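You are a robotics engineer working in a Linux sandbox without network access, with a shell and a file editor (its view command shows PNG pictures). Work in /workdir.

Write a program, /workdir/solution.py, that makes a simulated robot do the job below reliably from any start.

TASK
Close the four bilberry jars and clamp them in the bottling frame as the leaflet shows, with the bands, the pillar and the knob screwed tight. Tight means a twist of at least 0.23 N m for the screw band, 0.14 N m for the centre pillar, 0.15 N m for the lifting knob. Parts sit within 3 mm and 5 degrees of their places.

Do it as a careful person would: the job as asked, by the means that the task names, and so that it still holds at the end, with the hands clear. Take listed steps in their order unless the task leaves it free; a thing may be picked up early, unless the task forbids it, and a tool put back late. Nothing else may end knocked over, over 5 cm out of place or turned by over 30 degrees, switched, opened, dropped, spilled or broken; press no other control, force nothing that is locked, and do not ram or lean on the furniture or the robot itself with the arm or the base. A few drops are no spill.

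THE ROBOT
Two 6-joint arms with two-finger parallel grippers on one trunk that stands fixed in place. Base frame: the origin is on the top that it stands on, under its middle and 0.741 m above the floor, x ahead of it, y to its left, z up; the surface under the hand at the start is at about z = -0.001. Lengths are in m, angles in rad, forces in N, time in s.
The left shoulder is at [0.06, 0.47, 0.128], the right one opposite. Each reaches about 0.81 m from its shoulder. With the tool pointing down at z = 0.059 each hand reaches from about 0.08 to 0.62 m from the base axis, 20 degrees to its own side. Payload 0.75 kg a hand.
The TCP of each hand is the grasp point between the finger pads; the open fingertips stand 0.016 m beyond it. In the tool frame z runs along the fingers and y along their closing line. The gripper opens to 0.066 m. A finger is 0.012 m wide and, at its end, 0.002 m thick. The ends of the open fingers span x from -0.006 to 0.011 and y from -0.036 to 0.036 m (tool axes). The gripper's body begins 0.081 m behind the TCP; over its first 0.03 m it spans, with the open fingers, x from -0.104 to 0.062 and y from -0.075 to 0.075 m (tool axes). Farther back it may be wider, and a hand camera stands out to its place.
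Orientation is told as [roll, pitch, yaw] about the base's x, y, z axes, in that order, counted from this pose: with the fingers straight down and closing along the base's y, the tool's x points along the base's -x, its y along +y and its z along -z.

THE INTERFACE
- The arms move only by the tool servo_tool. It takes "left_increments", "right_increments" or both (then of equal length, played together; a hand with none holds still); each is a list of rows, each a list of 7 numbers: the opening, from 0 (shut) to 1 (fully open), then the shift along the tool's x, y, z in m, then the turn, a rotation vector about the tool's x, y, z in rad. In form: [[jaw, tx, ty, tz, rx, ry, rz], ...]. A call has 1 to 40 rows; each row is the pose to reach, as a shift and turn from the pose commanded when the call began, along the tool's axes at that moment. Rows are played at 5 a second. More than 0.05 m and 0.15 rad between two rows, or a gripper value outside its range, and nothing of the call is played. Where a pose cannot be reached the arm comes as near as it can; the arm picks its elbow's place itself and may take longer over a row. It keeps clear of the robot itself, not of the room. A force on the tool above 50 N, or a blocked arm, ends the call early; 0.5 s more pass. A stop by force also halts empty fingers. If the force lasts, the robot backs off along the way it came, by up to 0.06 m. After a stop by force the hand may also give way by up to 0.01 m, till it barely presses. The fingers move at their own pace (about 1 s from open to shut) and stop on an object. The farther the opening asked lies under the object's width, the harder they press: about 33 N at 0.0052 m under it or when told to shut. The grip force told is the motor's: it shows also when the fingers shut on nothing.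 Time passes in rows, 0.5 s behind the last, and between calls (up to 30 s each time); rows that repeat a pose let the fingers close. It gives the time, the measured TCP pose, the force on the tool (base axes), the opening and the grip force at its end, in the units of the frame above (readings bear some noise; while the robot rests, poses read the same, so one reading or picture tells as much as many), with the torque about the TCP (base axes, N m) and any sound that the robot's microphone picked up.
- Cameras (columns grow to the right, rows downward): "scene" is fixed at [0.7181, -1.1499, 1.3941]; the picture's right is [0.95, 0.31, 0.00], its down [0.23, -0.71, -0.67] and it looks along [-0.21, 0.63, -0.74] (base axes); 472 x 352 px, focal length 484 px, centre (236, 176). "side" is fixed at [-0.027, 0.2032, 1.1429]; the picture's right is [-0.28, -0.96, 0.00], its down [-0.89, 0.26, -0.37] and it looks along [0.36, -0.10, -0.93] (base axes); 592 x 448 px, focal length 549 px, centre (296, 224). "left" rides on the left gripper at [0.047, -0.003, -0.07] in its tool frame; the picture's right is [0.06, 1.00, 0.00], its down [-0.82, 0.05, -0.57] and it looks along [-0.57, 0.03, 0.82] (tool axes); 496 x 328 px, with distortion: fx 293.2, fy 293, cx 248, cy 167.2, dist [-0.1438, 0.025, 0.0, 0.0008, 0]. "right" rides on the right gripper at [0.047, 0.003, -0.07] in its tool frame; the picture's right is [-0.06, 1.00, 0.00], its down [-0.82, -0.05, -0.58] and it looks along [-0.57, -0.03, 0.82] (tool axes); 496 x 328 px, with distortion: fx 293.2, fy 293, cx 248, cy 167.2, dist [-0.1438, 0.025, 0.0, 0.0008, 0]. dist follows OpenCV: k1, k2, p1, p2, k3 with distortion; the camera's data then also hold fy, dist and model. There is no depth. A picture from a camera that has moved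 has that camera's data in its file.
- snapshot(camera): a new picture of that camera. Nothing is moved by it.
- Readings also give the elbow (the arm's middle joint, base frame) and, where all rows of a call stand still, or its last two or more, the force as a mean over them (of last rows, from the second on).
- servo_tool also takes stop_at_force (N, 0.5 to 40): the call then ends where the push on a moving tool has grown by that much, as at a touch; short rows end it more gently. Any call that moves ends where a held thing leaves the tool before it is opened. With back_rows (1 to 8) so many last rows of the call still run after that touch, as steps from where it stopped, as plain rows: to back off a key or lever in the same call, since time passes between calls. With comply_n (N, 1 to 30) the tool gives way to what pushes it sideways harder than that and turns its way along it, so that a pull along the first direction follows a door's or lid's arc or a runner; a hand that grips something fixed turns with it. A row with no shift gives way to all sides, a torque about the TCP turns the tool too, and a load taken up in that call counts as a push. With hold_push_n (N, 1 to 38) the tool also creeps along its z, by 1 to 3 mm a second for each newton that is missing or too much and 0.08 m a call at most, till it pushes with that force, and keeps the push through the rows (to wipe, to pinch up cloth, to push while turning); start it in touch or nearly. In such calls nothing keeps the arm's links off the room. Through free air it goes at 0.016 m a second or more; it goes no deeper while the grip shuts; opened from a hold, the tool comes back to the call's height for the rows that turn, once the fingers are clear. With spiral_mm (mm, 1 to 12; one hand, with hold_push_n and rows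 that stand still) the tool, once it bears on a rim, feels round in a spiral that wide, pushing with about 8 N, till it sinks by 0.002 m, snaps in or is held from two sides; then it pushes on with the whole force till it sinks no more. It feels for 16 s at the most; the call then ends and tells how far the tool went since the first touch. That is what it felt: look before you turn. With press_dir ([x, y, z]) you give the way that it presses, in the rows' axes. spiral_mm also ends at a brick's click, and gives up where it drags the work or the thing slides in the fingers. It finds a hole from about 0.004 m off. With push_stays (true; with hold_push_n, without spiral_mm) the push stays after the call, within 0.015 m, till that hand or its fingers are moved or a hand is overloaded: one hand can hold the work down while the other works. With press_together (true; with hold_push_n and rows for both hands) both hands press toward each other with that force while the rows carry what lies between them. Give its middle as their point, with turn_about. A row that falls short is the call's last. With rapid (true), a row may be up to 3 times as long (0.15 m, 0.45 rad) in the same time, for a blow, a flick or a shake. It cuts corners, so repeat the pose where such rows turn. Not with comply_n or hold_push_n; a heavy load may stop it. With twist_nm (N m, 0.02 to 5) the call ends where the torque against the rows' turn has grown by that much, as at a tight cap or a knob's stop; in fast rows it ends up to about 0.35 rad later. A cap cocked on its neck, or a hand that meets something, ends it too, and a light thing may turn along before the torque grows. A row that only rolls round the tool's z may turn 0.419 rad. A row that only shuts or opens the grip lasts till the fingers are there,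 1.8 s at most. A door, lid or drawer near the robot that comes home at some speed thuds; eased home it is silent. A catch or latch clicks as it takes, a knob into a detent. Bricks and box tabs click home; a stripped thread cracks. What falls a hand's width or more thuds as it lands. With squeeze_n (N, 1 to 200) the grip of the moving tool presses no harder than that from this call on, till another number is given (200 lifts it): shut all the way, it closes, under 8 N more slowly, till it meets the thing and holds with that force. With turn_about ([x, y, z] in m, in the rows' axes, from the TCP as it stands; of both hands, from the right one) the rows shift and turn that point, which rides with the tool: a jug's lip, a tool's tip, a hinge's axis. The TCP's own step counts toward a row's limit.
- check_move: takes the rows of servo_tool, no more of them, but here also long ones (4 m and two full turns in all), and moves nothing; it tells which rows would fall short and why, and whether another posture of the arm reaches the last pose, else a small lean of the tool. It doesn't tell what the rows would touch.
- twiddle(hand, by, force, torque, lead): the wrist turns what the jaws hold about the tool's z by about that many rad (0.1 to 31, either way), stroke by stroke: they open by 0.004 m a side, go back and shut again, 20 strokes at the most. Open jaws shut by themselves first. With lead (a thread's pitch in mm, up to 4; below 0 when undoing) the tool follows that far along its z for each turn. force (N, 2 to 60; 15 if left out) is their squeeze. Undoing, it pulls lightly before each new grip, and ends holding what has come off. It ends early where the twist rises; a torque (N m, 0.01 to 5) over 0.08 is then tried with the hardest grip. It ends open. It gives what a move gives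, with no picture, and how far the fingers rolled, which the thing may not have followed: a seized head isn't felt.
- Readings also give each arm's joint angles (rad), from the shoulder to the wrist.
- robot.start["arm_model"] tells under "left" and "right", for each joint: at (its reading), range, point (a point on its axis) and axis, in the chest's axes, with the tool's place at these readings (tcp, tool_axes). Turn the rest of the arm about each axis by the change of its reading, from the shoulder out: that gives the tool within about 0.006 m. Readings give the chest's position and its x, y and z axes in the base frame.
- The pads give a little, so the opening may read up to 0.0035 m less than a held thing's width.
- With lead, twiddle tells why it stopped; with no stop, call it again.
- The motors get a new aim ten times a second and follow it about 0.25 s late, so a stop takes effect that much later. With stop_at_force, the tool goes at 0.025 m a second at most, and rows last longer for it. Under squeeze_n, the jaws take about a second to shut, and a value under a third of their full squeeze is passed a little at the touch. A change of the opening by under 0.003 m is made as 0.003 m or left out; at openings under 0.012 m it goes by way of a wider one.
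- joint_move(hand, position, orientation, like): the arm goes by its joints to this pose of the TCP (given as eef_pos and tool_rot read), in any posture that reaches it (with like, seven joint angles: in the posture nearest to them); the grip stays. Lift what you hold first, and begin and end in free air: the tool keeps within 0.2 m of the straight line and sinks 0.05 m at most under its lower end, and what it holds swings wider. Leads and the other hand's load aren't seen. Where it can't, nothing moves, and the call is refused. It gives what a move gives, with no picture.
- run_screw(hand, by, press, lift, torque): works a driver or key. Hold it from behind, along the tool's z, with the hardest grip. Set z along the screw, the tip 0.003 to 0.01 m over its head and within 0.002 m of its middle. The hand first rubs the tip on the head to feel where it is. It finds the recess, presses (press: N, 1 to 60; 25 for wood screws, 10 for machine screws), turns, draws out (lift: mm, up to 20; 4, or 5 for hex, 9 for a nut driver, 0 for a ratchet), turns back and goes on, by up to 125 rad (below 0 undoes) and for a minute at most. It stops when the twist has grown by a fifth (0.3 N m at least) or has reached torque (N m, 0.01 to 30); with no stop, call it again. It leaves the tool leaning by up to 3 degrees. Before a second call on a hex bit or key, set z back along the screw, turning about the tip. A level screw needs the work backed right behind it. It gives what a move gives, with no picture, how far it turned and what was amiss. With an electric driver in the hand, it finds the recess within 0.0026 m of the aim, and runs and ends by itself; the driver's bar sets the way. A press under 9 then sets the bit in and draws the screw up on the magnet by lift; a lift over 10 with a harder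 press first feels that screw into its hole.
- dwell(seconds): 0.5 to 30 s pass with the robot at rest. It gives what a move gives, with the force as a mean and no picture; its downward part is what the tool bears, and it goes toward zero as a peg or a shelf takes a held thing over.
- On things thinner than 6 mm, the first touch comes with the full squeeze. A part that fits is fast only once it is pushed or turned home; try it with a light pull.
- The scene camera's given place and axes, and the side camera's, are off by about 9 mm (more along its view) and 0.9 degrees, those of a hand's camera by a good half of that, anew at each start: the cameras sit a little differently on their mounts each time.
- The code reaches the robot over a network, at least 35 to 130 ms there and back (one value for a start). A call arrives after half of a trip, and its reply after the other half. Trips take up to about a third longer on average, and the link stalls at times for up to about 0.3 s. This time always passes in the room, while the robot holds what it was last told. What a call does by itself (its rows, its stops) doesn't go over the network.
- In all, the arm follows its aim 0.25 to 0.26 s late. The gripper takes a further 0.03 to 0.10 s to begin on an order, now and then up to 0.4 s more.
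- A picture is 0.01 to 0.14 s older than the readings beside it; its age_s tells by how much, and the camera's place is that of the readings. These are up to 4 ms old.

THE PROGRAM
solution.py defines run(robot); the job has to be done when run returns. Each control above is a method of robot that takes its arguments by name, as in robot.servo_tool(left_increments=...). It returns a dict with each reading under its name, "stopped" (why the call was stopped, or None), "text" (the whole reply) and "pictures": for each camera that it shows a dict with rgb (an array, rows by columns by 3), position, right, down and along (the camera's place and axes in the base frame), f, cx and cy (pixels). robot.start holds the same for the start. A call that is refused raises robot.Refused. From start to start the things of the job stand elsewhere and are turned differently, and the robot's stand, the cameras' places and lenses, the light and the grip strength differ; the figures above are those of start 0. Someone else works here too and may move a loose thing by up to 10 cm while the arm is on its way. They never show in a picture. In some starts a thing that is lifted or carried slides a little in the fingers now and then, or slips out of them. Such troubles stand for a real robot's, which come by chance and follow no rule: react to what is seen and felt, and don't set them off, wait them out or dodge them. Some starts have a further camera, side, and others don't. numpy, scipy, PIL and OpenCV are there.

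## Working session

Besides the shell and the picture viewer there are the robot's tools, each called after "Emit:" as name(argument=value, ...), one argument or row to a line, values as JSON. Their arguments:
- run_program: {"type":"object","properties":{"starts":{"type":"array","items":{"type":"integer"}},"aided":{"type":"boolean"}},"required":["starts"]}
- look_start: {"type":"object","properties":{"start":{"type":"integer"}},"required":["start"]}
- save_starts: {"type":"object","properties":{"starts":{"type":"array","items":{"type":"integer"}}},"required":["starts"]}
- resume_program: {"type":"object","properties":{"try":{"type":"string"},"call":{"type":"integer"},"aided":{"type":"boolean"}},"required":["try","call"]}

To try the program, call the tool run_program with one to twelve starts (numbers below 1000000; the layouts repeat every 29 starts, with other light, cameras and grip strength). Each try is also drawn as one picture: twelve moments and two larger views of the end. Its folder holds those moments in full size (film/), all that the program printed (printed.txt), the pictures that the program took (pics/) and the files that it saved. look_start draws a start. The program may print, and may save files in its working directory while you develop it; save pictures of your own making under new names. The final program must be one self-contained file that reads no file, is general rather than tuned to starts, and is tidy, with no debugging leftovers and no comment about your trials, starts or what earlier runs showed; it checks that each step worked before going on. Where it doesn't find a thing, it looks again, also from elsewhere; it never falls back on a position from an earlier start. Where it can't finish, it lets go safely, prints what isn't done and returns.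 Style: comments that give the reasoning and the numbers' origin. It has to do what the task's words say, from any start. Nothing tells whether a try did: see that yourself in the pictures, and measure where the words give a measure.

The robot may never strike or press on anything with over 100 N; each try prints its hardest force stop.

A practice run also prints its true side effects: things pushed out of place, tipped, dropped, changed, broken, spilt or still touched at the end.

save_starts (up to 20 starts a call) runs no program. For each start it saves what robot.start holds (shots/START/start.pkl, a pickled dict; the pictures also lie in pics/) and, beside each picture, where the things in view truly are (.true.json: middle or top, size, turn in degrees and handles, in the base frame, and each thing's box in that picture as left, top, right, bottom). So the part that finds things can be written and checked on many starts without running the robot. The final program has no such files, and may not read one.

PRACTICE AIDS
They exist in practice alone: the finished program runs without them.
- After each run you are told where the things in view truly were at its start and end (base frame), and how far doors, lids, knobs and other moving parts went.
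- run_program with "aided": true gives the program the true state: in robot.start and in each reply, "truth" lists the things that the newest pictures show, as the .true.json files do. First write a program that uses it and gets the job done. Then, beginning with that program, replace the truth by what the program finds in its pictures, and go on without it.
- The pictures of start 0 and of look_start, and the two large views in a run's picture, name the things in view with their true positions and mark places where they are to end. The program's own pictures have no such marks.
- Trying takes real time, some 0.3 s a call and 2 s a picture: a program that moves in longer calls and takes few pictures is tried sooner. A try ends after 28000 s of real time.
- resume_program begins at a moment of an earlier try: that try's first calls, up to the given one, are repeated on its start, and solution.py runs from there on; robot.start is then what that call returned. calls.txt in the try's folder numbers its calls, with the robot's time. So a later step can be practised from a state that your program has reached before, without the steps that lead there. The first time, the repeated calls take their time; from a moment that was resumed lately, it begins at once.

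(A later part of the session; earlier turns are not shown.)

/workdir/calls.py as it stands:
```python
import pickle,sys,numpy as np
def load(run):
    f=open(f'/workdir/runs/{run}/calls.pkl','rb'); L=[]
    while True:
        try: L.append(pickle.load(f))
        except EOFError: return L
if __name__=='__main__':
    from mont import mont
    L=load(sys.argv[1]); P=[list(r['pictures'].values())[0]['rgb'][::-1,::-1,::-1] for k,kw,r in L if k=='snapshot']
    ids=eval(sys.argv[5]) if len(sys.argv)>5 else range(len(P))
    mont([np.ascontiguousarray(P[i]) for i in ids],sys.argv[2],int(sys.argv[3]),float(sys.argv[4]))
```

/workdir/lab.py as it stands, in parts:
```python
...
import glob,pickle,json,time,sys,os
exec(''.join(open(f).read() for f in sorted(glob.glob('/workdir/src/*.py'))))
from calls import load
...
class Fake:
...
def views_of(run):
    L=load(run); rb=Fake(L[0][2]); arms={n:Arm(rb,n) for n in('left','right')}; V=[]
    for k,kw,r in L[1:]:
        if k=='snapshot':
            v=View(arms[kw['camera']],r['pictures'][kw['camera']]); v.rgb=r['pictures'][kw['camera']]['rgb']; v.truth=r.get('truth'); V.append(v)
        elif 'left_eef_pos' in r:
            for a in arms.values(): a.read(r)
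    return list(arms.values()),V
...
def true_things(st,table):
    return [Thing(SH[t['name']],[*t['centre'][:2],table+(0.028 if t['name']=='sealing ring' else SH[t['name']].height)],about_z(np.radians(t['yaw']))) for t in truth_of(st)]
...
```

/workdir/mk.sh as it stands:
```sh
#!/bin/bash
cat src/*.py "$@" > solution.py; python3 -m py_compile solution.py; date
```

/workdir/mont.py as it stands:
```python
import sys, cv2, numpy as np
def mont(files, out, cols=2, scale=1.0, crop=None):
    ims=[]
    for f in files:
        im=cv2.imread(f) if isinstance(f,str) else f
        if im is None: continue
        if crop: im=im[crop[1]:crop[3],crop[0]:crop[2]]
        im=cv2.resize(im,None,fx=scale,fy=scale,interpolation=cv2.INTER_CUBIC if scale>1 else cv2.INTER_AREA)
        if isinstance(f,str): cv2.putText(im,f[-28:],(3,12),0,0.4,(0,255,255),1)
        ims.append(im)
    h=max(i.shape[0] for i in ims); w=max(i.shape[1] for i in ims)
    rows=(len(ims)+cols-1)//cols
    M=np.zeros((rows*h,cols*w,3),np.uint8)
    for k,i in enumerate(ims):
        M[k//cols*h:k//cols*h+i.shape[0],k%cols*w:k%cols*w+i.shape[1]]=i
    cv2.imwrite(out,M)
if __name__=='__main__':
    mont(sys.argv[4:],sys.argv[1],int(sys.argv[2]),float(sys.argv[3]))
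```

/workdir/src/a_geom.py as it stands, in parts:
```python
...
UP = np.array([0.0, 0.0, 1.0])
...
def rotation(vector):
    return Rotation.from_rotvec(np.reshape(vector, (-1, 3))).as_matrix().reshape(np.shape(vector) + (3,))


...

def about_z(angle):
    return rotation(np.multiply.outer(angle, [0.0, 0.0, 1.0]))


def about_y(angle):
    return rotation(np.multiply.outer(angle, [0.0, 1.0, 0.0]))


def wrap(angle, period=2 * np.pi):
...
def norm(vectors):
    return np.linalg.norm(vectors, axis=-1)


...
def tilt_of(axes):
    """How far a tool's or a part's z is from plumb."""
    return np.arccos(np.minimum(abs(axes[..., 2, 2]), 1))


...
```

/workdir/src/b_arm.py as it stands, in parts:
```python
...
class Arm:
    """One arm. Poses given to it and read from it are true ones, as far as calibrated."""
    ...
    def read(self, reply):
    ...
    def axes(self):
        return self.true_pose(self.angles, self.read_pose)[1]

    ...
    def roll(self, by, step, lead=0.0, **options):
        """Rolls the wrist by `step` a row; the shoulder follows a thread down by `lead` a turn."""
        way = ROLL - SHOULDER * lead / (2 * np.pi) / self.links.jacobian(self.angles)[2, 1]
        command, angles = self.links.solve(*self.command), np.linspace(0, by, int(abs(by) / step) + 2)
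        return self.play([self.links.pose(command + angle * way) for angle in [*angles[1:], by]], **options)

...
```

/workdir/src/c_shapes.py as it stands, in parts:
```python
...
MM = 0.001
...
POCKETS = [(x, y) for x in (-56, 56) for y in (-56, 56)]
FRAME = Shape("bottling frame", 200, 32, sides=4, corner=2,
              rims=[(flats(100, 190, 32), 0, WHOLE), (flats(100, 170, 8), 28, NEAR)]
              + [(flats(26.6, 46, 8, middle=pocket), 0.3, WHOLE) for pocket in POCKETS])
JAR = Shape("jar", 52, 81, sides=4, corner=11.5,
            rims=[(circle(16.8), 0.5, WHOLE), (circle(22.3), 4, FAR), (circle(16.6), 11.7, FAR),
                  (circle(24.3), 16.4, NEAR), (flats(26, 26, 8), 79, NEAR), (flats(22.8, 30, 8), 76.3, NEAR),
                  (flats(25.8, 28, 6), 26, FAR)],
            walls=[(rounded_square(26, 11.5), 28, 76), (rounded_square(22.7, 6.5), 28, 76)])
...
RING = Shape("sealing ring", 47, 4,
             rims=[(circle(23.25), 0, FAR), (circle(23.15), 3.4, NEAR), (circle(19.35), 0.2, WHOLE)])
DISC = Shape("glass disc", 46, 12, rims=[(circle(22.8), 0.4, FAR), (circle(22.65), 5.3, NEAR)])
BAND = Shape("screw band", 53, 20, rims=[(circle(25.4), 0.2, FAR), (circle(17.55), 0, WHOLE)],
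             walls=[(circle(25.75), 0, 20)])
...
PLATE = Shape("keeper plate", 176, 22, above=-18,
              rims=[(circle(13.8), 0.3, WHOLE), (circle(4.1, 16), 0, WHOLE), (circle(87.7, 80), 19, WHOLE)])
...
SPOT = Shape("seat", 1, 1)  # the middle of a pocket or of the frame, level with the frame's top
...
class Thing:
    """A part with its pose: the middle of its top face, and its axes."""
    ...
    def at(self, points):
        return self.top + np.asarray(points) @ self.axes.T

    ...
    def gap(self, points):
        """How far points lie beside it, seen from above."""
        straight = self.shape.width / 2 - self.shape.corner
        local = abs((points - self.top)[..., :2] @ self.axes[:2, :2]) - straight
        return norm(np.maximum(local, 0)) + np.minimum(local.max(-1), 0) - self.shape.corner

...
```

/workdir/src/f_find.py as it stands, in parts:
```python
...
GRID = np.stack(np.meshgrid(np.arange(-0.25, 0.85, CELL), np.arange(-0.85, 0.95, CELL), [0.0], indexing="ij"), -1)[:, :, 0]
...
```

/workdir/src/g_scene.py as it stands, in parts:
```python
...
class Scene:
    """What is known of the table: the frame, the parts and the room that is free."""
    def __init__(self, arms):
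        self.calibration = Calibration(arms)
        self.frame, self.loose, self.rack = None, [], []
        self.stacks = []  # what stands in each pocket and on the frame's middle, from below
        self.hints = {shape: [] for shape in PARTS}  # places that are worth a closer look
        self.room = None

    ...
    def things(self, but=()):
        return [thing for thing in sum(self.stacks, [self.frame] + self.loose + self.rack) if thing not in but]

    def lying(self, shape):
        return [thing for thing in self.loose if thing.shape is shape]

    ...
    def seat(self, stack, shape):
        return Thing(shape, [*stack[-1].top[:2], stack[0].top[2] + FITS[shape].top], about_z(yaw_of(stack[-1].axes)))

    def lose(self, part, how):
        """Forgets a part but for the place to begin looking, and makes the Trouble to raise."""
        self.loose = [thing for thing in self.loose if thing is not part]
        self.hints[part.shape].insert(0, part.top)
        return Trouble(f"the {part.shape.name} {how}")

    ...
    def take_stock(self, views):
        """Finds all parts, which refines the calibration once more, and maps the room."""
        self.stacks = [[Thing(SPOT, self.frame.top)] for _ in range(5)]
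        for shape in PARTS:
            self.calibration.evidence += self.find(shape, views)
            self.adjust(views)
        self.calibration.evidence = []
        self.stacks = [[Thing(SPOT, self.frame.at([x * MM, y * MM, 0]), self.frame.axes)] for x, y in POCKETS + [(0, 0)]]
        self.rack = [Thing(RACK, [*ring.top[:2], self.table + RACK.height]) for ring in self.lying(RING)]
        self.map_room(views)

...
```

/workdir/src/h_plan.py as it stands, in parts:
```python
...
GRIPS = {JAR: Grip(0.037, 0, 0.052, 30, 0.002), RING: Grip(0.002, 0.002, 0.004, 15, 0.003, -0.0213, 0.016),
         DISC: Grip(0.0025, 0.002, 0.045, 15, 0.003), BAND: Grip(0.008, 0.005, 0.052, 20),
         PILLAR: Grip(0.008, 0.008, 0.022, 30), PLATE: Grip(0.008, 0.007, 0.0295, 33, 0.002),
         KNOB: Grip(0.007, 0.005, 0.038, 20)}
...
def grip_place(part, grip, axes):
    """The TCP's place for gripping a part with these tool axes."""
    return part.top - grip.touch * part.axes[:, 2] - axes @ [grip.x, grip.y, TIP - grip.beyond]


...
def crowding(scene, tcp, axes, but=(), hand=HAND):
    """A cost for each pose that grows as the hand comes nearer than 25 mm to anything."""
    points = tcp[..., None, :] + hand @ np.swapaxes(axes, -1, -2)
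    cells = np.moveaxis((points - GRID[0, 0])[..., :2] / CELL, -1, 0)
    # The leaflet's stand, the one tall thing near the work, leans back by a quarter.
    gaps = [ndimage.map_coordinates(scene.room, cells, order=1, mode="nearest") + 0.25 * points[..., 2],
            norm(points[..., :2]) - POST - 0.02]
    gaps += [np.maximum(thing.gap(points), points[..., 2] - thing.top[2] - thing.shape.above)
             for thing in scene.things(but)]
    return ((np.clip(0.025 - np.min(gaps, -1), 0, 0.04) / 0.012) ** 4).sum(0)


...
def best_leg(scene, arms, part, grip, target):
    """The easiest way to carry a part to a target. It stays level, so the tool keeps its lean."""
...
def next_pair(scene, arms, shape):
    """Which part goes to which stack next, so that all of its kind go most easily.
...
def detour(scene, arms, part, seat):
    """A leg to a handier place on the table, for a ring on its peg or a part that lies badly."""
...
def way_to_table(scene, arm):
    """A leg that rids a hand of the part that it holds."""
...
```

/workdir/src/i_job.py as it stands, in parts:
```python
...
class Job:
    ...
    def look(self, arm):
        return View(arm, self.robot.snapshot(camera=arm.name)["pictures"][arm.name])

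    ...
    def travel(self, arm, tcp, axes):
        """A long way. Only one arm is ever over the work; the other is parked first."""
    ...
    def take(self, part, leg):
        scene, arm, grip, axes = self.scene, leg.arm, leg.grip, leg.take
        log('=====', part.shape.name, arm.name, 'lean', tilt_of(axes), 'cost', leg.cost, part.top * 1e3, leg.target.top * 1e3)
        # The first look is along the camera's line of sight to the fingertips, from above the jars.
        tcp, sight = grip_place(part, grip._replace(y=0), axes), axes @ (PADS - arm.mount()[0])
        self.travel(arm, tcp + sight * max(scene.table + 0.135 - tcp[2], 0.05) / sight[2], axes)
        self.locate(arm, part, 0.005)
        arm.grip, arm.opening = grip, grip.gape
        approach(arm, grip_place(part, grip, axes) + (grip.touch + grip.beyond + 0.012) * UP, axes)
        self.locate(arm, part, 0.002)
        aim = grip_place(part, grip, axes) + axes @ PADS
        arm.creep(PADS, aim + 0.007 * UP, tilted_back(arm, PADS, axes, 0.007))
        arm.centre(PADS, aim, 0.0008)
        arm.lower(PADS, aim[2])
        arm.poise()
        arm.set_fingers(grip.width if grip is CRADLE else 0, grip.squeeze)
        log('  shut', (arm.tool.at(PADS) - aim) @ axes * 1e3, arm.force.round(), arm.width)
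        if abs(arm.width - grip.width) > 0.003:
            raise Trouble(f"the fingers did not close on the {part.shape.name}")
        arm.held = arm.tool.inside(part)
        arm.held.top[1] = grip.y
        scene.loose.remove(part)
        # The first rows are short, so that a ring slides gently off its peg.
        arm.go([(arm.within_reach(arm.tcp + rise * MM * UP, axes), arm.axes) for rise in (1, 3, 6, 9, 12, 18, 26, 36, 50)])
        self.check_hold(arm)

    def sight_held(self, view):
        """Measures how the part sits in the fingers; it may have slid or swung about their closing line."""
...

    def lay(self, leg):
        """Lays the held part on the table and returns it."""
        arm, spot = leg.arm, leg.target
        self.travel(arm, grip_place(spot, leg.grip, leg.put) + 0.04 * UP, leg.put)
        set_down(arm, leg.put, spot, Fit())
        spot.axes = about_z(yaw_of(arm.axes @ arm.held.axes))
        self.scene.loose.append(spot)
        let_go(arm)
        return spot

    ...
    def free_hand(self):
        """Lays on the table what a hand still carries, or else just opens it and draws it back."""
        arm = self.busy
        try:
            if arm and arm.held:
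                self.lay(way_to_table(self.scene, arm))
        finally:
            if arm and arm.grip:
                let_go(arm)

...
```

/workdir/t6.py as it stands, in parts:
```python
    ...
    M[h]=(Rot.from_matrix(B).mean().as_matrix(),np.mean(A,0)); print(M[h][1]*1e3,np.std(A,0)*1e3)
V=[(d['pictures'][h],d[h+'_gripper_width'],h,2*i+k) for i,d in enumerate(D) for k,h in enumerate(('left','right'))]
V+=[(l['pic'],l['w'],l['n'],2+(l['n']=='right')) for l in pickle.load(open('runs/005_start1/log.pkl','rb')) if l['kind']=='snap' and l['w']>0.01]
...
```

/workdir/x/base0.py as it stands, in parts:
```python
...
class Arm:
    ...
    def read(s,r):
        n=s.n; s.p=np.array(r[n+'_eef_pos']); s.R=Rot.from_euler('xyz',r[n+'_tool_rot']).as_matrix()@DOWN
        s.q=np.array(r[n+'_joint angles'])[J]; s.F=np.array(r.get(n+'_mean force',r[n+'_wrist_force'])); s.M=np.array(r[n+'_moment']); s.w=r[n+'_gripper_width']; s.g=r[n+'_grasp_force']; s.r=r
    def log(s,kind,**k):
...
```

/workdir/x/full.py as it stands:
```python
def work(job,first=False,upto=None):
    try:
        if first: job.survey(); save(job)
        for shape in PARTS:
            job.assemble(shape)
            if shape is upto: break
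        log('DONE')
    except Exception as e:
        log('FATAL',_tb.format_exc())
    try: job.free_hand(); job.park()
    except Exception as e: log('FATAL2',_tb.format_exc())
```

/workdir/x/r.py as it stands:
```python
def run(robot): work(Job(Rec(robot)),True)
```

```bash
cd /workdir && cat > ed.py <<'EOF'
def sub(f,a,b,n=1):
    import glob
    f=f if '/' in f else glob.glob('/workdir/src/'+f+'*.py')[0]
    s=open(f).read(); assert a in s,(f,a); open(f,'w').write(s.replace(a,b,n))
def between(f,a,b,new):
    import glob
    f=f if '/' in f else glob.glob('/workdir/src/'+f+'*.py')[0]
    s=open(f).read(); i=s.index(a); j=s.index(b,i) if b else len(s); open(f,'w').write(s[:i]+new+s[j:])
EOF
python3 - <<'EOF'
from ed import *
sub('g','self.stacks = []  # what','self.stacks = [[] for _ in range(5)]  # what')
sub('g','''        self.stacks = [[Thing(SPOT, self.frame.top)] for _ in range(5)]
''','')
sub('g','''        self.stacks = [[Thing(SPOT, self.frame.at([x * MM, y * MM, 0]), self.frame.axes)] for x, y in POCKETS + [(0, 0)]]
''','''        for stack, (x, y) in zip(self.stacks, POCKETS + [(0, 0)]):
            stack.append(Thing(SPOT, self.frame.at([x * MM, y * MM, 0]), self.frame.axes))
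''')
sub('i','''        scene.loose.remove(part)
''','''        scene.loose.remove(part)
        scene.hints[part.shape].append(part.top)
''')
sub('i','''    def lay(self, leg):
        """Lays the held part on the table and returns it."""
        arm, spot = leg.arm, leg.target
        self.travel(arm, grip_place(spot, leg.grip, leg.put) + 0.04 * UP, leg.put)
''','''    def lay(self, leg, blind=False):
        """Lays the held part on the table and returns it."""
        arm, spot = leg.arm, leg.target
        self.travel(arm, grip_place(spot, leg.grip, leg.put) + 0.04 * UP, leg.put)
        if not blind:
            self.sight_held(self.look(arm))
''')
sub('i','''                self.lay(way_to_table(self.scene, arm))
''','''                self.scene.lose(self.lay(way_to_table(self.scene, arm), blind=True), "was laid down")
''')
EOF
./mk.sh x/dev.py x/full.py x/r.py
cat > /tmp/p.py <<'EOF'
exec(open('lab.py').read())
for st in range(29):
    rb=Fake(pickle.load(open(f'shots/{st}/start.pkl','rb'))); arms=[Arm(rb,n) for n in('left','right')]; S=Scene(arms); S.room=np.ones(GRID.shape[:2])
    T=true_things(st,0); S.frame=[t for t in T if t.shape is FRAME][0]; S.loose=[t for t in T if t is not S.frame]; o=[]; t0=time.time()
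    for stack,(x,y) in zip(S.stacks,POCKETS+[(0,0)]): stack.append(Thing(SPOT,S.frame.at([x*MM,y*MM,0]),S.frame.axes))
    for sh in (JAR,RING,DISC,BAND,PLATE):
        w=[]
        while S.lying(sh):
            p,stack=next_pair(S,arms,sh); seat=S.seat(stack,sh); d=detour(S,arms,p,seat) if sh is not RING or st<2 else None; S.loose.remove(p)
            l=best_leg(S,arms,d.target if d else p,GRIPS[sh],seat); stack.append(seat)
            if l.cost>5 or (d and sh is not RING): w.append(('(%.1f/%.0f)'%(tilt_of(d.take),d.cost) if d else '')+'%s%.2f/%.0f'%(l.arm.name[0],tilt_of(l.take),l.cost))
        o.append(' '.join(w))
    print('%2d'%st,'|'.join(o).replace('0.','.'),round(time.time()-t0))
EOF
python3 - < /tmp/p.py
```

```text
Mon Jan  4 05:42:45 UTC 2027
 0 |||r.10/32| 46
 1 |||(.3/4)l.00/1| 48
 2 ||l.50/11|| 15
 3 ||r.40/10|| 16
 4 r.40/7|r.40/5|r.40/6|r.00/24| 16
 5 ||(.2/3)l.05/0|(.2/3)l.00/0 (.2/3)l.00/0| 30
 6 |r.50/6 l.20/7|r.50/7|(.0/0)l.00/0| 16
 7 |||| 9
 8 |r.50/7 l.30/9|r.50/7 r.70/13|(.0/0)l.00/0| 22
 9 (.7/23)r.05/1|||| 11
10 |||r.00/6| 10
11 |r.50/8||r.05/14| 15
12 |r.50/8|l.60/18|r.00/7| 16
13 |||| 9
14 |r.50/8|(.0/0)l.05/0 (.0/4)l.00/0|l.00/7| 22
15 |l.30/5 r.50/7||(.0/0)l.00/0 (.0/0)l.00/0| 22
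16 |l.30/6|(.0/0)l.00/0|(.0/0)l.00/0 (.0/0)l.00/0| 27
17 l.40/5|r.60/14|r.40/6|(.0/3)l.00/0| 14
18 |l.10/5|r.50/7|r.00/5| 8
19 l.60/13|r.50/8||(.1/1)l.00/9| 16
20 l.40/9||l.00/8|| 10
21 ||(.3/6)l.10/1|(.5/9)l.00/0 (.4/5)l.00/0| 26
22 |r.60/10|l.40/12|r.00/12 r.05/13| 26
23 (.0/0)r.05/1|r.50/7||| 9
24 ||l.50/9|r.00/7 (.3/4)l.00/0| 21
25 |l.30/9|r.40/6|(.0/0)l.00/0| 15
26 l.50/8|r.60/11|r.40/6 l.40/7|r.10/31| 16
27 ||l.50/9 l.50/13|(.3/3)l.00/0 (.3/4)l.00/0| 36
28 |r.40/5|r.40/6 l.50/10 (.1/1)l.00/0|(.1/1)l.00/0 (.1/1)l.00/0| 32
```

```bash
cd /workdir && python3 - <<'EOF'
from ed import *
sub('h','''    gaps += [np.maximum(thing.gap(points), points[..., 2] - thing.top[2] - thing.shape.above)
             for thing in scene.things(but)]
''','''    gaps += [np.maximum(thing.gap(points), points[..., 2] - thing.top[2] - thing.shape.above)
             for thing in scene.things(but) if thing.gap(tcp).min() < 0.08 + thing.top[2] - scene.table]
''')
sub('a','''def about_z(angle):
    return rotation(np.multiply.outer(angle, [0.0, 0.0, 1.0]))


def about_y(angle):
    return rotation(np.multiply.outer(angle, [0.0, 1.0, 0.0]))
''','''def about_z(angle):
    return (np.multiply.outer(np.cos(angle), [[1, 0, 0], [0, 1, 0], [0, 0, 0]]) + np.diag(UP)
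            + np.multiply.outer(np.sin(angle), [[0, -1, 0], [1, 0, 0], [0, 0, 0]]))


def about_y(angle):
    return np.roll(about_z(angle), (-1, -1), (-2, -1))
''')
sub('a','''    return np.linalg.norm(vectors, axis=-1)''','''    return np.sqrt(np.einsum("...i,...i", vectors, vectors))''')
sub('c','''        local = abs((points - self.top)[..., :2] @ self.axes[:2, :2]) - straight
        return norm(np.maximum(local, 0)) + np.minimum(local.max(-1), 0) - self.shape.corner''','''        x, y = np.moveaxis(abs((points - self.top)[..., :2] @ self.axes[:2, :2]) - straight, -1, 0)
        return np.hypot(np.maximum(x, 0), np.maximum(y, 0)) + np.minimum(np.maximum(x, y), 0) - self.shape.corner''')
EOF
sed -i 's/range(29)/[0,21]/' /tmp/p.py; python3 -c "
from lab import *
print(abs(about_y(np.array([.3,1]))-rotation([[0,.3,0],[0,1,0]])).max(), abs(about_z(.3)-rotation([0,0,.3])).max())"; cp /tmp/p.py p_.py; python3 -m cProfile -s tottime p_.py | head -22 | cut -c1-130; rm p_.py;  ./mk.sh x/dev.py x/full.py x/r.py
```

```text
1.1102230246251565e-16 1.1102230246251565e-16
 0 |||r.10/32| 10
21 ||(.3/6)l.10/1|(.5/9)l.00/0 (.4/5)l.00/0| 8
         8092480 function calls (8074784 primitive calls) in 18.503 seconds

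   Ordered by: internal time

   ncalls  tottime  percall  cumtime  percall filename:lineno(function)
   202711    9.395    0.000   10.963    0.000 <string>:579(gap)
     4736    1.636    0.000   13.884    0.003 <string>:1141(crowding)
     4736    1.088    0.000    1.088    0.000 {built-in method scipy.ndimage._nd_image.geometric_transform}
   108008    0.801    0.000    0.801    0.000 {method 'reduce' of 'numpy.ufunc' objects}
   428614    0.554    0.000    0.869    0.000 numeric.py:1420(normalize_axis_tuple)
    11904    0.505    0.000    1.520    0.000 <string>:145(solve)
    76172    0.403    0.000    0.403    0.000 {built-in method numpy._core._multiarray_umath.c_einsum}
   207459    0.374    0.000    1.371    0.000 numeric.py:1482(moveaxis)
    28845    0.248    0.000    0.531    0.000 <string>:44(about_z)
     8320    0.236    0.000    1.729    0.000 <string>:268(reaches)
   237614    0.225    0.000    0.225    0.000 {built-in method builtins.abs}
    11904    0.222    0.000    0.370    0.000 <string>:277(within_reach)
    11904    0.222    0.000    1.867    0.000 <string>:263(angles_for)
    57690    0.218    0.000    0.218    0.000 {method 'outer' of 'numpy.ufunc' objects}
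    76172    0.196    0.000    0.650    0.000 <string>:57(norm)
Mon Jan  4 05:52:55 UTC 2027
```

```bash
cd /workdir && python3 - <<'EOF'
from ed import *
sub('h','< 0.08 + thing.top[2] - scene.table]','< 0.15]')
EOF
./mk.sh x/dev.py x/full.py x/r.py
```

```text
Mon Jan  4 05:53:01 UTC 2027
```

Emit:
run_program(
  starts=[1,2,7],
  aided=true,
)

```text
start 1: the program ran to its end; ended at 953 s after 517 calls; force stops 0; side effects: none; picture: runs/034_start1/film.png
truly, at the start (base frame, m): bottling frame middle [0.236, 0.095, 0.018], turned -171.0 degrees; bilberry jar middle [0.396, 0.354, 0.036], turned -115.0 degrees; sealing ring middle [0.233, -0.083, 0.021], turned -97.0 degrees; glass disc middle [0.119, -0.07, 0.001], turned 112.0 degrees; bilberry jar middle [0.195, 0.328, 0.036], turned 53.0 degrees; sealing ring middle [0.306, -0.092, 0.021], turned -97.0 degrees; glass disc middle [0.213, -0.21, 0.001], turned -129.0 degrees; bilberry jar middle [0.509, 0.389, 0.036], turned 122.0 degrees; sealing ring middle [0.38, -0.1, 0.021], turned -97.0 degrees; glass disc middle [0.482, -0.021, 0.001], turned -20.0 degrees; bilberry jar middle [0.429, 0.221, 0.036], turned 69.0 degrees; sealing ring middle [0.453, -0.109, 0.021], turned -97.0 degrees; glass disc middle [0.399, -0.357, 0.001], turned -169.0 degrees; keeper plate middle [0.522, 0.566, 0.006], turned -168.0 degrees; screw band middle [0.321, -0.183, 0.005], turned -98.0 degrees; screw band middle [0.249, -0.342, 0.005], turned -133.0 degrees
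truly, at the end (base frame, m): bottling frame middle [0.235, 0.097, 0.018], turned -171.0 degrees; bilberry jar middle [0.188, 0.034, 0.043], turned -171.0 degrees; sealing ring middle [0.239, -0.093, 0.019], turned -92.0 degrees; glass disc middle [0.119, -0.07, 0.001], turned 112.0 degrees; bilberry jar middle [0.171, 0.144, 0.043], turned -171.0 degrees; sealing ring middle [0.188, 0.033, 0.082], turned -36.0 degrees; glass disc middle [0.213, -0.21, 0.001], turned -129.0 degrees; bilberry jar middle [0.282, 0.161, 0.043], turned 8.0 degrees; sealing ring middle [0.299, 0.05, 0.082], turned -23.0 degrees; glass disc middle [0.482, -0.021, 0.001], turned -20.0 degrees; bilberry jar middle [0.298, 0.05, 0.043], turned 9.0 degrees; sealing ring middle [0.464, -0.112, 0.02], turned -83.0 degrees; glass disc middle [0.399, -0.357, 0.001], turned -169.0 degrees; keeper plate middle [0.522, 0.566, 0.006], turned -168.0 degrees; screw band middle [0.321, -0.183, 0.005], turned -98.0 degrees; screw band middle [0.249, -0.342, 0.005], turned -133.0 degrees

start 2: the program ran to its end; ended at 793 s after 435 calls; force stops 0; side effects: none; picture: runs/034_start2/film.png
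truly, at the start (base frame, m): bottling frame middle [0.362, -0.022, 0.014], turned -75.0 degrees; bilberry jar middle [0.137, 0.062, 0.031], turned 15.0 degrees; sealing ring middle [0.324, -0.185, 0.017], turned -81.0 degrees; glass disc middle [0.223, -0.193, -0.003], turned -38.0 degrees; bilberry jar middle [0.421, 0.236, 0.031], turned 3.0 degrees; sealing ring middle [0.397, -0.174, 0.017], turned -81.0 degrees; glass disc middle [0.519, 0.018, -0.003], turned -141.0 degrees; bilberry jar middle [0.131, 0.181, 0.031], turned 29.0 degrees; sealing ring middle [0.47, -0.163, 0.017], turned -81.0 degrees; glass disc middle [0.149, -0.081, -0.003], turned 21.0 degrees; bilberry jar middle [0.263, 0.189, 0.031], turned 161.0 degrees; sealing ring middle [0.543, -0.151, 0.017], turned -81.0 degrees; glass disc middle [0.328, -0.292, -0.003], turned -149.0 degrees; keeper plate middle [0.26, 0.434, 0.002], turned 109.0 degrees; screw band middle [0.581, -0.427, 0.001], turned 65.0 degrees; screw band middle [0.482, -0.476, 0.001], turned -90.0 degrees
truly, at the end (base frame, m): bottling frame middle [0.362, -0.022, 0.014], turned -75.0 degrees; bilberry jar middle [0.43, -0.061, 0.038], turned -75.0 degrees; sealing ring middle [0.326, -0.191, 0.017], turned -70.0 degrees; glass disc middle [0.223, -0.193, -0.003], turned -38.0 degrees; bilberry jar middle [0.401, 0.047, 0.038], turned -75.0 degrees; sealing ring middle [0.401, 0.047, 0.078], turned 87.0 degrees; glass disc middle [0.519, 0.018, -0.003], turned -141.0 degrees; bilberry jar middle [0.322, -0.09, 0.038], turned 15.0 degrees; sealing ring middle [0.324, -0.09, 0.079], turned -23.0 degrees; glass disc middle [0.149, -0.081, -0.003], turned 21.0 degrees; bilberry jar middle [0.293, 0.017, 0.038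], turned 105.0 degrees; sealing ring middle [0.43, -0.061, 0.078], turned -55.0 degrees; glass disc middle [0.328, -0.292, -0.003], turned -149.0 degrees; keeper plate middle [0.26, 0.434, 0.002], turned 109.0 degrees; screw band middle [0.581, -0.427, 0.001], turned 65.0 degrees; screw band middle [0.482, -0.476, 0.001], turned -90.0 degrees

start 7: the program ran to its end; ended at 1050 s after 596 calls; force stops 0; side effects: none; picture: runs/034_start7/film.png
truly, at the start (base frame, m): bottling frame middle [0.321, -0.019, 0.022], turned -82.0 degrees; bilberry jar middle [0.1, 0.241, 0.039], turned 43.0 degrees; sealing ring middle [0.296, -0.191, 0.025], turned -78.0 degrees; glass disc middle [0.427, -0.424, 0.005], turned -169.0 degrees; bilberry jar middle [0.132, 0.073, 0.039], turned 168.0 degrees; sealing ring middle [0.368, -0.175, 0.025], turned -78.0 degrees; glass disc middle [0.526, -0.36, 0.005], turned -5.0 degrees; bilberry jar middle [0.489, 0.013, 0.039], turned 20.0 degrees; sealing ring middle [0.441, -0.16, 0.025], turned -78.0 degrees; glass disc middle [0.117, -0.098, 0.005], turned 155.0 degrees; bilberry jar middle [0.33, 0.216, 0.039], turned -51.0 degrees; sealing ring middle [0.513, -0.144, 0.025], turned -78.0 degrees; glass disc middle [0.507, -0.276, 0.005], turned -94.0 degrees; keeper plate middle [0.326, 0.395, 0.01], turned 91.0 degrees; screw band middle [0.396, -0.28, 0.009], turned -77.0 degrees; screw band middle [0.152, -0.211, 0.009], turned -89.0 degrees
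truly, at the end (base frame, m): bottling frame middle [0.321, -0.019, 0.022], turned -82.0 degrees; bilberry jar middle [0.258, 0.03, 0.046], turned 8.0 degrees; sealing ring middle [0.258, 0.03, 0.086], turned -63.0 degrees; glass disc middle [0.427, -0.424, 0.005], turned -169.0 degrees; bilberry jar middle [0.384, -0.067, 0.046], turned -172.0 degrees; sealing ring middle [0.274, -0.083, 0.086], turned 71.0 degrees; glass disc middle [0.526, -0.36, 0.005], turned -5.0 degrees; bilberry jar middle [0.273, -0.082, 0.046], turned 8.0 degrees; sealing ring middle [0.384, -0.067, 0.086], turned 71.0 degrees; glass disc middle [0.117, -0.098, 0.005], turned 155.0 degrees; bilberry jar middle [0.369, 0.044, 0.046], turned -83.0 degrees; sealing ring middle [0.519, -0.153, 0.023], turned -84.0 degrees; glass disc middle [0.507, -0.276, 0.005], turned -94.0 degrees; keeper plate middle [0.326, 0.395, 0.01], turned 91.0 degrees; screw band middle [0.396, -0.28, 0.009], turned -77.0 degrees; screw band middle [0.152, -0.211, 0.009], turned -89.0 degrees
```

```bash
cd /workdir; for s in 1 2 7; do echo "## $s"; W=130 ./lg 034_start$s "=====|TROUB|RESULT|SEARCH|FATAL|Trouble|Error|STIR|STOP|shut|held" ZZZ | awk '/===== ring/{r=1} r||/RESULT|STIR/' | head -60; done
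```

```text
## 1
 76 RESULT jar ex -0.1 [-0.16 0.43 -0.68] tilt 1.3 sup 0.69 | TRUE off 8 top 88 tilt 0 fr -171 [236. 96.]
107 RESULT jar ex 0.2 [0.2 -0.08 -0.94] tilt 0.6 sup 0.71 | TRUE off 8 top 88 tilt 0 fr -171 [236. 96.]
132 RESULT jar ex 0.0 [-0.22 0.32 -0.89] tilt 0.8 sup 0.68 | TRUE off 7 top 88 tilt 0 fr -171 [236. 97.]
180 RESULT jar ex -0.3 [-0.53 -0.11 -1.16] tilt 0.9 sup 0.65 | TRUE off 7 top 88 tilt 0 fr -171 [235. 97.]
180 ===== ring left lean 0.1 cost 2.242 [225.21 -82.79 23.87] [14. 182. 0.37]
191 shut [0.6 0.5 1.82] [0. -2. 0.] 0.0463
192 [servo_tool] stopped in row 4 (left hand): the held thing left the tool | STOP
193 [servo_tool] stopped in row 3 (left hand): the held thing left the tool | STOP
196 SEE 29 held ring sup 0.35 seen 0.96 d [-17.18 -1.37 -25.] [-53.65 508.17 -0.]
196 TROUBLE the ring does not show in the fingers
204 SEARCH ring False [38. 182. 0.37]
210 SEARCH ring False [225.33 -82.34 23.66]
217 ===== ring right lean 0.3 cost 4.734 [446.52 -107.98 23.87] [398. 14. 0.37]
227 shut [-0.79 -1.84 -0.15] [2. 0. 0.] 0.0461
228 [servo_tool] stopped in row 5 (right hand): the held thing left the tool | STOP
229 [servo_tool] stopped in row 3 (right hand): the held thing left the tool | STOP
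232 SEE 32 held ring sup 0.19 seen 1.00 d [-3.91 1.49 -17.68] [859.63 37.2 -0.]
232 TROUBLE the ring does not show in the fingers
241 SEARCH ring False [398. 14. 0.37]
248 SEARCH ring False [445.9 -107.98 24.36]
301 ===== ring left lean 0.3 cost 6.014 [298.84 -91.33 23.87] [14. 182. 0.37]
318 shut [-0.55 -1.72 -0.87] [0. -3. -0.] 0.0464
319 [servo_tool] stopped in row 4 (left hand): the held thing left the tool | STOP
321 SEE 35 held ring sup 0.34 seen 0.96 d [-9.87 -0.44 -11.18] [265.92 619.36 0.]
321 TROUBLE the ring does not show in the fingers
330 SEARCH ring False [38. 182. 0.37]
336 SEARCH ring False [300.13 -92.28 23.49]
343 ===== ring right lean 0.2 cost 4.685 [300.59 -97.57 23.87] [398. 14. 0.37]
351 shut [-3.33 0.61 -0.12] [-2. -3. -1.] 0.0452
354 SEE 38 held ring sup 0.77 seen 0.90 d [1.27 0.27 1.] [-97.62 10.57 0.]
363 ===== ring left lean 0.05 cost 1.017 [398. 14. 0.37] [181.57 35.54 85.02]
375 shut [-0.39 1.27 1.14] [1. -1. 0.] 0.004
378 SEE 41 held ring sup 0.95 seen 0.55 d [0.16 0.7 0.18] [-2.61 -9. -0.]
391 RESULT ring ex -2.0 [-0.2 0.51 -0.78] tilt 0.5 sup 0.95 | TRUE off 1 top 1 tilt 0 fr -171 [235. 97.]
391 ===== ring left lean 0.3 cost 5.758 [230.79 -92.95 23.87] [14. 182. 0.37]
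393 TROUBLE the ring is not where it was
393 SEARCH ring False [230.79 -92.95 23.87]
400 ===== ring left lean 0.2 cost 5.168 [230.19 -91.13 23.87] [14. 182. 0.37]
403 TROUBLE the ring is not where it was
403 SEARCH ring False [230.19 -91.13 23.87]
456 ===== ring right lean 0.2 cost 4.771 [372.46 -99.58 23.87] [398. 14. 0.37]
467 shut [-0.26 -1.23 0.4] [1. 2. 0.] 0.0454
470 SEE 50 held ring sup 0.72 seen 0.87 d [1.63 0.11 -0.22] [-1.37 -157.24 0.]
479 ===== ring left lean 0.05 cost 1.031 [398. 14. 0.37] [291.6 52.06 85.61]
490 shut [-0.01 0.22 -0.] [-6. 7. 0.] 0.0041
493 SEE 53 held ring sup 0.83 seen 0.54 d [0.41 0.78 -0.94] [-6.3 7.26 -0.]
504 RESULT ring ex -4.5 [-0.55 0.02 -1.01] tilt 0.4 sup 0.97 | TRUE off 1 top 1 tilt 0 fr -171 [235. 97.]
504 ===== ring left lean 0.3 cost 6.04 [230.83 -93.82 23.87] [14. 182. 0.37]
506 TROUBLE the ring is not where it was
506 SEARCH ring False [230.83 -93.82 23.87]
513 ===== ring left lean 0.3 cost 7.147 [233.24 -95.49 23.87] [14. 182. 0.37]
516 TROUBLE the ring is not where it was
516 FATAL Traceback (most recent call last):
<run_path>.Trouble: the ring is not where it was
## 2
 77 RESULT jar ex -0.5 [0.05 -0.29 -1.27] tilt 1.0 sup 0.69 | TRUE off 4 top 88 tilt 0 fr -75 [362. -22.]
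106 RESULT jar ex 0.3 [-0.67 0.58 -0.45] tilt 0.7 sup 0.73 | TRUE off 4 top 88 tilt 0 fr -75 [362. -22.]
135 RESULT jar ex 0.9 [-0.21 0.37 -0.1] tilt 0.4 sup 0.66 | TRUE off 3 top 88 tilt 0 fr -75 [362. -22.]
163 RESULT jar ex -0.1 [-0.75 -0.06 -0.29] tilt 0.8 sup 0.68 | TRUE off 3 top 88 tilt 0 fr -75 [362. -22.]
163 ===== ring right lean 0 cost 1.077 [474.3 -161.89 21.49] [182. -10. -2.01]
174 shut [0.26 -0.5 2.12] [2. 2. -2.] 0.0451
177 SEE 27 held ring sup 0.75 seen 0.88 d [-0.02 0.26 3.78] [1.76 51.98 0.]
184 ===== ring right lean 0 cost 0.2216 [182. -10. -2.01] [326.04 -90.01 83.46]
194 shut [-0.41 -0.12 -0.3] [-0. 1. -0.] 0.0039
197 SEE 30 held ring sup 0.93 seen 0.53 d [0.87 0.64 -1.04] [-15.06 -15.11 0.]
207 RESULT ring ex -1.4 [4.3 0.74 0.53] tilt 4.7 sup 0.95 | TRUE off 2 top 5 tilt 5 fr -75 [362. -22.]
207 ===== ring right lean 0 cost 1.597 [400.69 -173.53 21.49] [134. 62. -2.01]
216 shut [0.56 0.16 0.88] [-0. 1. -0.] 0.0458
217 [servo_tool] stopped in row 5 (right hand): the held thing left the tool | STOP
219 SEE 37 held ring sup 0.64 seen 0.91 d [-0.78 -0.03 4.16] [96. -51.84 0.]
227 ===== ring left lean 0 cost 0.3781 [134. 62. -2.01] [295.93 17.75 83.46]
240 [servo_tool] stopped in row 2 (left hand): the held thing left the tool | STOP
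240 shut [-0.19 -1.24 -0.52] [1. -3. 2.] 0
240 TROUBLE the fingers did not close on the ring
244 ===== ring left lean 0.05 cost 0.7608 [138.46 59.07 -3.43] [403.98 47.29 83.5]
254 [servo_tool] stopped in row 2 (left hand): the held thing left the tool | STOP
254 shut [0.11 -0.32 -0.88] [-1. 2. 0.] 0
254 TROUBLE the fingers did not close on the ring
258 ===== ring left lean 0.05 cost 0.7602 [137.61 59.81 -3.62] [403.98 47.29 83.5]
267 [servo_tool] stopped in row 1 (left hand): the held thing left the tool | STOP
267 shut [-0.83 0.21 -1.17] [-0. -0. 0.] 0
267 TROUBLE the fingers did not close on the ring
271 ===== ring left lean 0.05 cost 0.7593 [137.19 61.83 -3.67] [403.98 47.29 83.5]
281 shut [0.37 -0.87 1.02] [-0. -2. 0.] 0.0034
285 SEE 46 held ring sup 0.93 seen 0.51 d [1.54 0.78 -1.08] [-1.14 24.04 0.]
298 RESULT ring ex -3.2 [-0.73 -0.21 -1.16] tilt 0.5 sup 0.94 | TRUE off 0 top 1 tilt 0 fr -75 [362. -22.]
298 ===== ring right lean 0.2 cost 1.792 [548.05 -150.33 21.49] [158. 62. -2.01]
313 shut [0.91 -0.19 1.32] [2. 1. 0.] 0.0451
316 SEE 53 held ring sup 0.78 seen 0.87 d [3.4 0.49 0.45] [2.02 -234.36 -0.]
323 ===== ring right lean 0.1 cost 0.9998 [158. 62. -2.01] [433.55 -60.85 83.48]
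336 shut [-0.27 0.2 -1.11] [-0. -3. 0.] 0.0037
339 SEE 56 held ring sup 0.95 seen 0.53 d [0.72 0.73 0.23] [3.57 17.39 -0.]
349 RESULT ring ex -1.6 [-0.58 -0.54 -0.9] tilt 0.8 sup 0.94 | TRUE off 0 top 1 tilt 0 fr -75 [362. -22.]
349 ===== ring right lean 0.2 cost 8.079 [327.42 -185.24 21.49] [134. 62. -2.01]
359 shut [-0.34 0.35 -0.91] [-1. -2. 0.] 0.0462
360 [servo_tool] stopped in row 6 (right hand): the held thing left the tool | STOP
362 SEE 63 held ring sup 0.23 seen 0.92 d [-7.5 -0.79 -28.26] [-144.94 -387.31 -0.]
362 TROUBLE the ring does not show in the fingers
371 SEARCH ring False [158. -10. -2.01]
375 ===== ring right lean 0 cost 6.547 [329.96 -188.44 21.49] [134. 62. -2.01]
384 shut [0.59 0.56 1.24] [0. -0. -1.] 0.0452
387 SEE 66 held ring sup 0.22 seen 0.97 d [-2.54 -0.26 -6.85] [485.37 -141.74 0.]
387 TROUBLE the ring does not show in the fingers
396 SEARCH ring False [158. -10. -2.01]
400 ===== ring right lean 0.2 cost 11.59 [349.07 -188.42 -2.01] [295.96 17.87 83.57]
402 TROUBLE the ring is not where it was
402 SEARCH ring False [349.07 -188.42 -2.01]
408 ===== ring right lean 0.4 cost 8.945 [329.7 -185.38 21.49] [158. 86. -2.01]
418 shut [-0.49 0.1 0.12] [2. 2. 0.] 0.0466
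419 [servo_tool] stopped in row 5 (right hand): the held thing left the tool | STOP
420 [servo_tool] stopped in row 3 (right hand): the held thing left the tool | STOP
423 SEE 70 held ring sup 0.69 seen 0.95 d [-10.54 -0.49 -29.02] [2.27 284.05 -0.]
431 ===== ring left lean 0.05 cost 0.4385 [158. 86. -2.01] [295.96 17.87 83.57]
434 TROUBLE the ring is not where it was
434 FATAL Traceback (most recent call last):
## 7
 74 RESULT jar ex -0.0 [-0.26 0.6 -1.28] tilt 1.2 sup 0.65 | TRUE off 1 top 88 tilt 0 fr -82 [321. -19.]
104 RESULT jar ex 0.4 [0.52 -0.13 -0.38] tilt 0.2 sup 0.68 | TRUE off 2 top 88 tilt 0 fr -82 [321. -19.]
134 RESULT jar ex 0.4 [-0.08 0.07 -1.31] tilt 1.5 sup 0.61 | TRUE off 3 top 88 tilt 0 fr -82 [321. -19.]
160 RESULT jar ex 0.6 [-0.46 0.78 -0.89] tilt 1.7 sup 0.56 | TRUE off 1 top 88 tilt 0 fr -82 [321. -19.]
160 ===== ring right lean 0 cost 2.733 [367.42 -175.07 25.34] [134. 62. 1.84]
171 shut [1.54 0.25 0.4] [-0. 0. -1.] 0.0451
174 SEE 27 held ring sup 0.73 seen 0.91 d [-0.55 0.04 4.53] [-10.63 39.93 -0.]
181 ===== ring right lean 0.05 cost 0.646 [134. 62. 1.84] [271.58 -81.74 87.57]
190 shut [-2.06 2.27 -3.93] [0. 8. 0.] 0.0032
193 SEE 30 held ring sup 0.98 seen 0.55 d [-1.41 0.67 -0.03] [0.8 30.61 0.]
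210 RESULT ring ex 0.1 [1.86 -1.62 -1.08] tilt 1.3 sup 0.79 | TRUE off 1 top 1 tilt 0 fr -82 [321. -19.]
210 ===== ring right lean 0 cost 2.894 [439.86 -158.93 25.34] [134. 62. 1.84]
220 shut [-0.27 0.58 0.28] [4. 3. -1.] 0.0455
223 SEE 37 held ring sup 0.75 seen 0.91 d [-0.38 0.08 4.31] [-4.49 45.68 -0.]
231 ===== ring right lean 0.05 cost 0.8304 [134. 62. 1.84] [381.48 -66.27 87.78]
240 shut [-0.75 -0.55 -2.33] [-1. 1. -0.] 0.0032
243 SEE 40 held ring sup 1.00 seen 0.55 d [-0.37 0.65 0.42] [-0.61 0.54 -0.]
260 RESULT ring ex -0.0 [-0.04 -0.01 -0.88] tilt 1.2 sup 0.83 | TRUE off 0 top 1 tilt 0 fr -82 [321. -19.]
260 ===== ring right lean 0 cost 3.023 [512.54 -142.64 25.34] [110. 86. 1.84]
273 [servo_tool] stopped in row 2 (right hand): the held thing left the tool | STOP
273 shut [1.21 -0.58 -2.17] [2. 2. 2.] 0.0448
277 SEE 47 held ring sup 0.15 seen 0.90 d [1.07 0.92 -19.74] [-134.46 -453.48 -0.]
277 TROUBLE the ring does not show in the fingers
286 SEARCH ring False [134. 86. 1.84]
293 SEARCH ring False [512.52 -143.51 25.53]
300 ===== ring right lean 0 cost 3.088 [507.82 -143.23 25.34] [110. 86. 1.84]
309 shut [0.13 -0.19 -5.07] [-5. -2. 0.] 0.0465
310 [servo_tool] stopped in row 6 (right hand): the held thing left the tool | STOP
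312 SEE 50 held ring sup 0.16 seen 0.88 d [1.68 -0.15 -18.46] [-319.16 -651.91 -0.]
312 TROUBLE the ring does not show in the fingers
323 SEARCH ring False [110. 86. 1.84]
330 SEARCH ring False [510.81 -143.07 24.66]
383 ===== ring right lean 0 cost 2.954 [522.41 -148.62 1.84] [255.94 29.48 87.21]
394 shut [6.02 -2.24 -31.22] [5. 3. 1.] 0.0003
394 TROUBLE the fingers did not close on the ring
398 ===== ring right lean 0.1 cost 3.007 [507.93 -146.15 2.36] [255.94 29.48 87.21]
402 TROUBLE the ring is not where it was
406 SEARCH ring False [512.28 -141.98 2.67]
412 ===== ring right lean 0 cost 3.527 [521. -143.49 25.34] [110. 86. 1.84]
416 TROUBLE the ring is not where it was
420 SEARCH ring False [524.63 -140.58 25.47]
472 ===== ring right lean 0 cost 1.122 [295.1 -191.4 25.34] [110. 86. 1.84]
482 shut [0.11 -0.55 1.24] [4. 4. 1.] 0.0451
485 SEE 59 held ring sup 0.77 seen 0.90 d [-0.54 0.19 3.3] [-3.53 49.82 -0.]
493 ===== ring left lean 0.05 cost 0.4236 [110. 86. 1.84] [255.94 29.48 87.21]
509 shut [-0.34 -0.97 -0.67] [0. -3. -0.] 0.0042
512 SEE 62 held ring sup 0.79 seen 0.55 d [0.58 0.6 -0.59] [4.05 19.76 -0.]
525 RESULT ring ex -2.5 [0.33 1.13 -0.76] tilt 1.1 sup 0.87 | TRUE off 0 top 1 tilt 0 fr -82 [321. -19.]
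525 ===== ring right lean 0.5 cost 6.127 [535.48 -147.38 1.84] [367.1 44.98 87.72]
530 TROUBLE the ring is not where it was
534 SEARCH ring False [538.32 -135.5 2.16]
586 ===== ring right lean 0 cost 2.909 [516.86 -151.81 25.34] [110. 86. 1.84]
591 TROUBLE the ring is not where it was
591 FATAL Traceback (most recent call last):
<run_path>.Trouble: the ring is not where it was
```

```bash
cd /workdir && cat > /tmp/a.py <<'EOF'
from lab import *
for run,ids in (('034_start1',(191,227,318,351,467)),('034_start2',(174,216,313,359,384,418)),('034_start7',(171,220,273,309,482))):
    L=load(run)
    for i in ids:
        k,kw,r=L[i]; n=[x for x in kw if 'incr' in x][0].split('_')[0]; p=np.array(r[n+'_eef_pos']); o=[]
        for j in (i-3,i-1,i,i+1):
            q=L[j][2]; t=min([t for t in q['truth'] if t['name']=='sealing ring'],key=lambda t:norm((np.array(t['centre'])-p)[:2]))
            o.append('w%.1f g%.0f %s t%d s%s'%(q[n+'_gripper_width']*1e3,q[n+'_grasp_force'],(np.array(t['centre'])*1e3).round().astype(int),t['tilt'],(np.array(t['size'])*1e3).round().astype(int)) if n+'_eef_pos' in q else '')
        print(run[-1],i,' | '.join(o).replace('  ',' '))
EOF
python3 - < /tmp/a.py; cd runs/034_start1; grep -E "SEE (2[6-9]|4[4-9])" log.txt | cut -c1-110; python3 ../../mont.py /tmp/m.png 3 0.55 seen/0{28,29,31,44,45,46}.jpg
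```

```text
1 191 w54.7 g0 [233 -83 21] t0 s[47 47 4] | w54.7 g0 [233 -83 21] t0 s[47 47 4] | w46.3 g5 [233 -83 21] t0 s[47 47 4] | w45.4 g3 [234 -84 24] t1 s[47 47 4]
1 227 w55.1 g0 [ 453 -109  21] t0 s[47 47 4] | w55.1 g0 [ 453 -109  21] t0 s[47 47 4] | w46.1 g4 [ 454 -110  21] t0 s[47 47 4] | w45.4 g3 [ 457 -111  24] t3 s[47 47 4]
1 318 w55.1 g0 [308 -95 21] t0 s[47 47 4] | w55.1 g0 [308 -95 21] t0 s[47 47 4] | w46.4 g6 [308 -95 21] t0 s[47 47 4] | w43.7 g0 [308 -98 23] t7 s[47 47 4]
1 351 w55.1 g0 [308 -98 22] t7 s[47 47 4] | w55.1 g0 [308 -98 22] t7 s[47 47 4] | w45.2 g0 [308 -98 22] t7 s[47 47 4] | w45.2 g0 [309 -97 69] t6 s[47 47 4]
1 467 w55.1 g0 [ 381 -102  21] t0 s[47 47 4] | w55.1 g0 [ 381 -102  21] t0 s[47 47 4] | w45.4 g1 [ 381 -104  21] t1 s[47 47 4] | w45.2 g0 [ 381 -103  71] t10 s[47 47 4]
2 174 w55.0 g0 [ 470 -163  17] t0 s[47 47 4] | w55.0 g0 [ 470 -163  17] t0 s[47 47 4] | w45.1 g0 [ 470 -163  17] t0 s[47 47 4] | w45.1 g0 [ 469 -164  66] t0 s[47 47 4]
2 216 w55.0 g0 [ 397 -174  17] t0 s[47 47 4] | w55.0 g0 [ 397 -174  17] t0 s[47 47 4] | w45.8 g2 [ 397 -174  17] t0 s[47 47 4] | w45.2 g0 [ 396 -173  25] t2 s[47 47 4]
2 313 w55.0 g0 [ 543 -151  17] t0 s[47 47 4] | w55.0 g0 [ 543 -151  17] t0 s[47 47 4] | w45.1 g1 [ 543 -152  17] t1 s[47 47 4] | w45.0 g0 [ 545 -154  67] t14 s[47 47 4]
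2 359 w55.4 g0 [ 325 -185  17] t0 s[47 47 4] | w55.4 g0 [ 325 -185  17] t0 s[47 47 4] | w46.2 g4 [ 325 -185  17] t0 s[47 47 4] | w45.6 g0 [ 326 -186  17] t0 s[47 47 4]
2 384 w54.6 g0 [ 326 -188  17] t0 s[47 47 4] | w54.6 g0 [ 326 -188  17] t0 s[47 47 4] | w45.2 g33 [ 326 -187  17] t1 s[47 47 4] | w45.0 g0 [ 327 -186  57] t4 s[47 47 4]
2 418 w54.8 g0 [ 327 -186  17] t0 s[47 47 4] | w54.8 g0 [ 327 -186  17] t0 s[47 47 4] | w46.6 g6 [ 327 -186  17] t0 s[47 47 4] | w46.1 g5 [ 326 -186  19] t1 s[47 47 4]
7 171 w54.9 g0 [ 368 -175  25] t0 s[47 47 4] | w54.9 g0 [ 368 -175  25] t0 s[47 47 4] | w45.1 g0 [ 368 -175  25] t0 s[47 47 4] | w45.1 g0 [ 364 -177  73] t1 s[47 47 4]
7 220 w54.6 g0 [ 441 -160  25] t0 s[47 47 4] | w54.6 g0 [ 441 -160  25] t0 s[47 47 4] | w45.5 g0 [ 441 -159  25] t0 s[47 47 4] | w45.5 g0 [ 440 -160  74] t1 s[47 47 4]
7 273 w54.6 g0 [ 513 -144  25] t0 s[47 47 4] | w54.6 g0 [ 513 -144  25] t0 s[47 47 4] | w44.8 g26 [ 513 -143  25] t0 s[47 47 4] | w45.5 g0 [ 510 -144  25] t21 s[47 47 4]
7 309 w54.6 g0 [ 510 -144  25] t21 s[47 47 4] | w54.6 g0 [ 510 -144  25] t21 s[47 47 4] | w46.5 g8 [ 510 -144  26] t21 s[47 47 4] | w43.7 g0 [ 508 -146  25] t28 s[47 47 4]
7 482 w54.9 g0 [ 309 -186  25] t0 s[47 47 4] | w54.9 g0 [ 309 -186  25] t0 s[47 47 4] | w45.1 g0 [ 309 -187  25] t0 s[47 47 4] | w45.1 g1 [ 308 -188  74] t0 s[47 47 4]
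180 SEE 26 set jar sup 0.65 seen 0.80 d [ 0.5  -0.54  1.04] [  3.4 -16.2   0.7]
182 SEE 27 take sealing ring sup 0.85 seen 1.00 d [ 0.53  0.63 -0.77] [0. 0. 0.]
184 SEE 28 take sealing ring sup 0.94 seen 1.00 d [-0.5  -0.16  0.98] [0. 0. 0.]
196 SEE 29 held sealing ring sup 0.35 seen 0.96 d [-17.18  -1.37 -25.  ] [-53.65 508.17  -0.  ]
391 SEE 44 frame bottling frame sup 0.96 seen 0.20 d [ 0.48  0.62 -0.22] [ 0.44 -0.52  1.31]
391 SEE 45 set sealing ring sup 0.95 seen 1.00 d [ 0.59 -0.13  0.74] [2.88 8.93 0.58]
393 SEE 46 take sealing ring sup 0.36 seen 1.00 d [ 4.18  4.73 -0.93] [0. 0. 0.]
403 SEE 47 take sealing ring sup 0.47 seen 1.00 d [ 3.15  3.71 -0.74] [0. 0. 0.]
458 SEE 48 take sealing ring sup 0.85 seen 1.00 d [-0.44 -3.61 -0.73] [0. 0. 0.]
460 SEE 49 take sealing ring sup 0.94 seen 1.00 d [-0.55  0.24  0.75] [0. 0. 0.]
```

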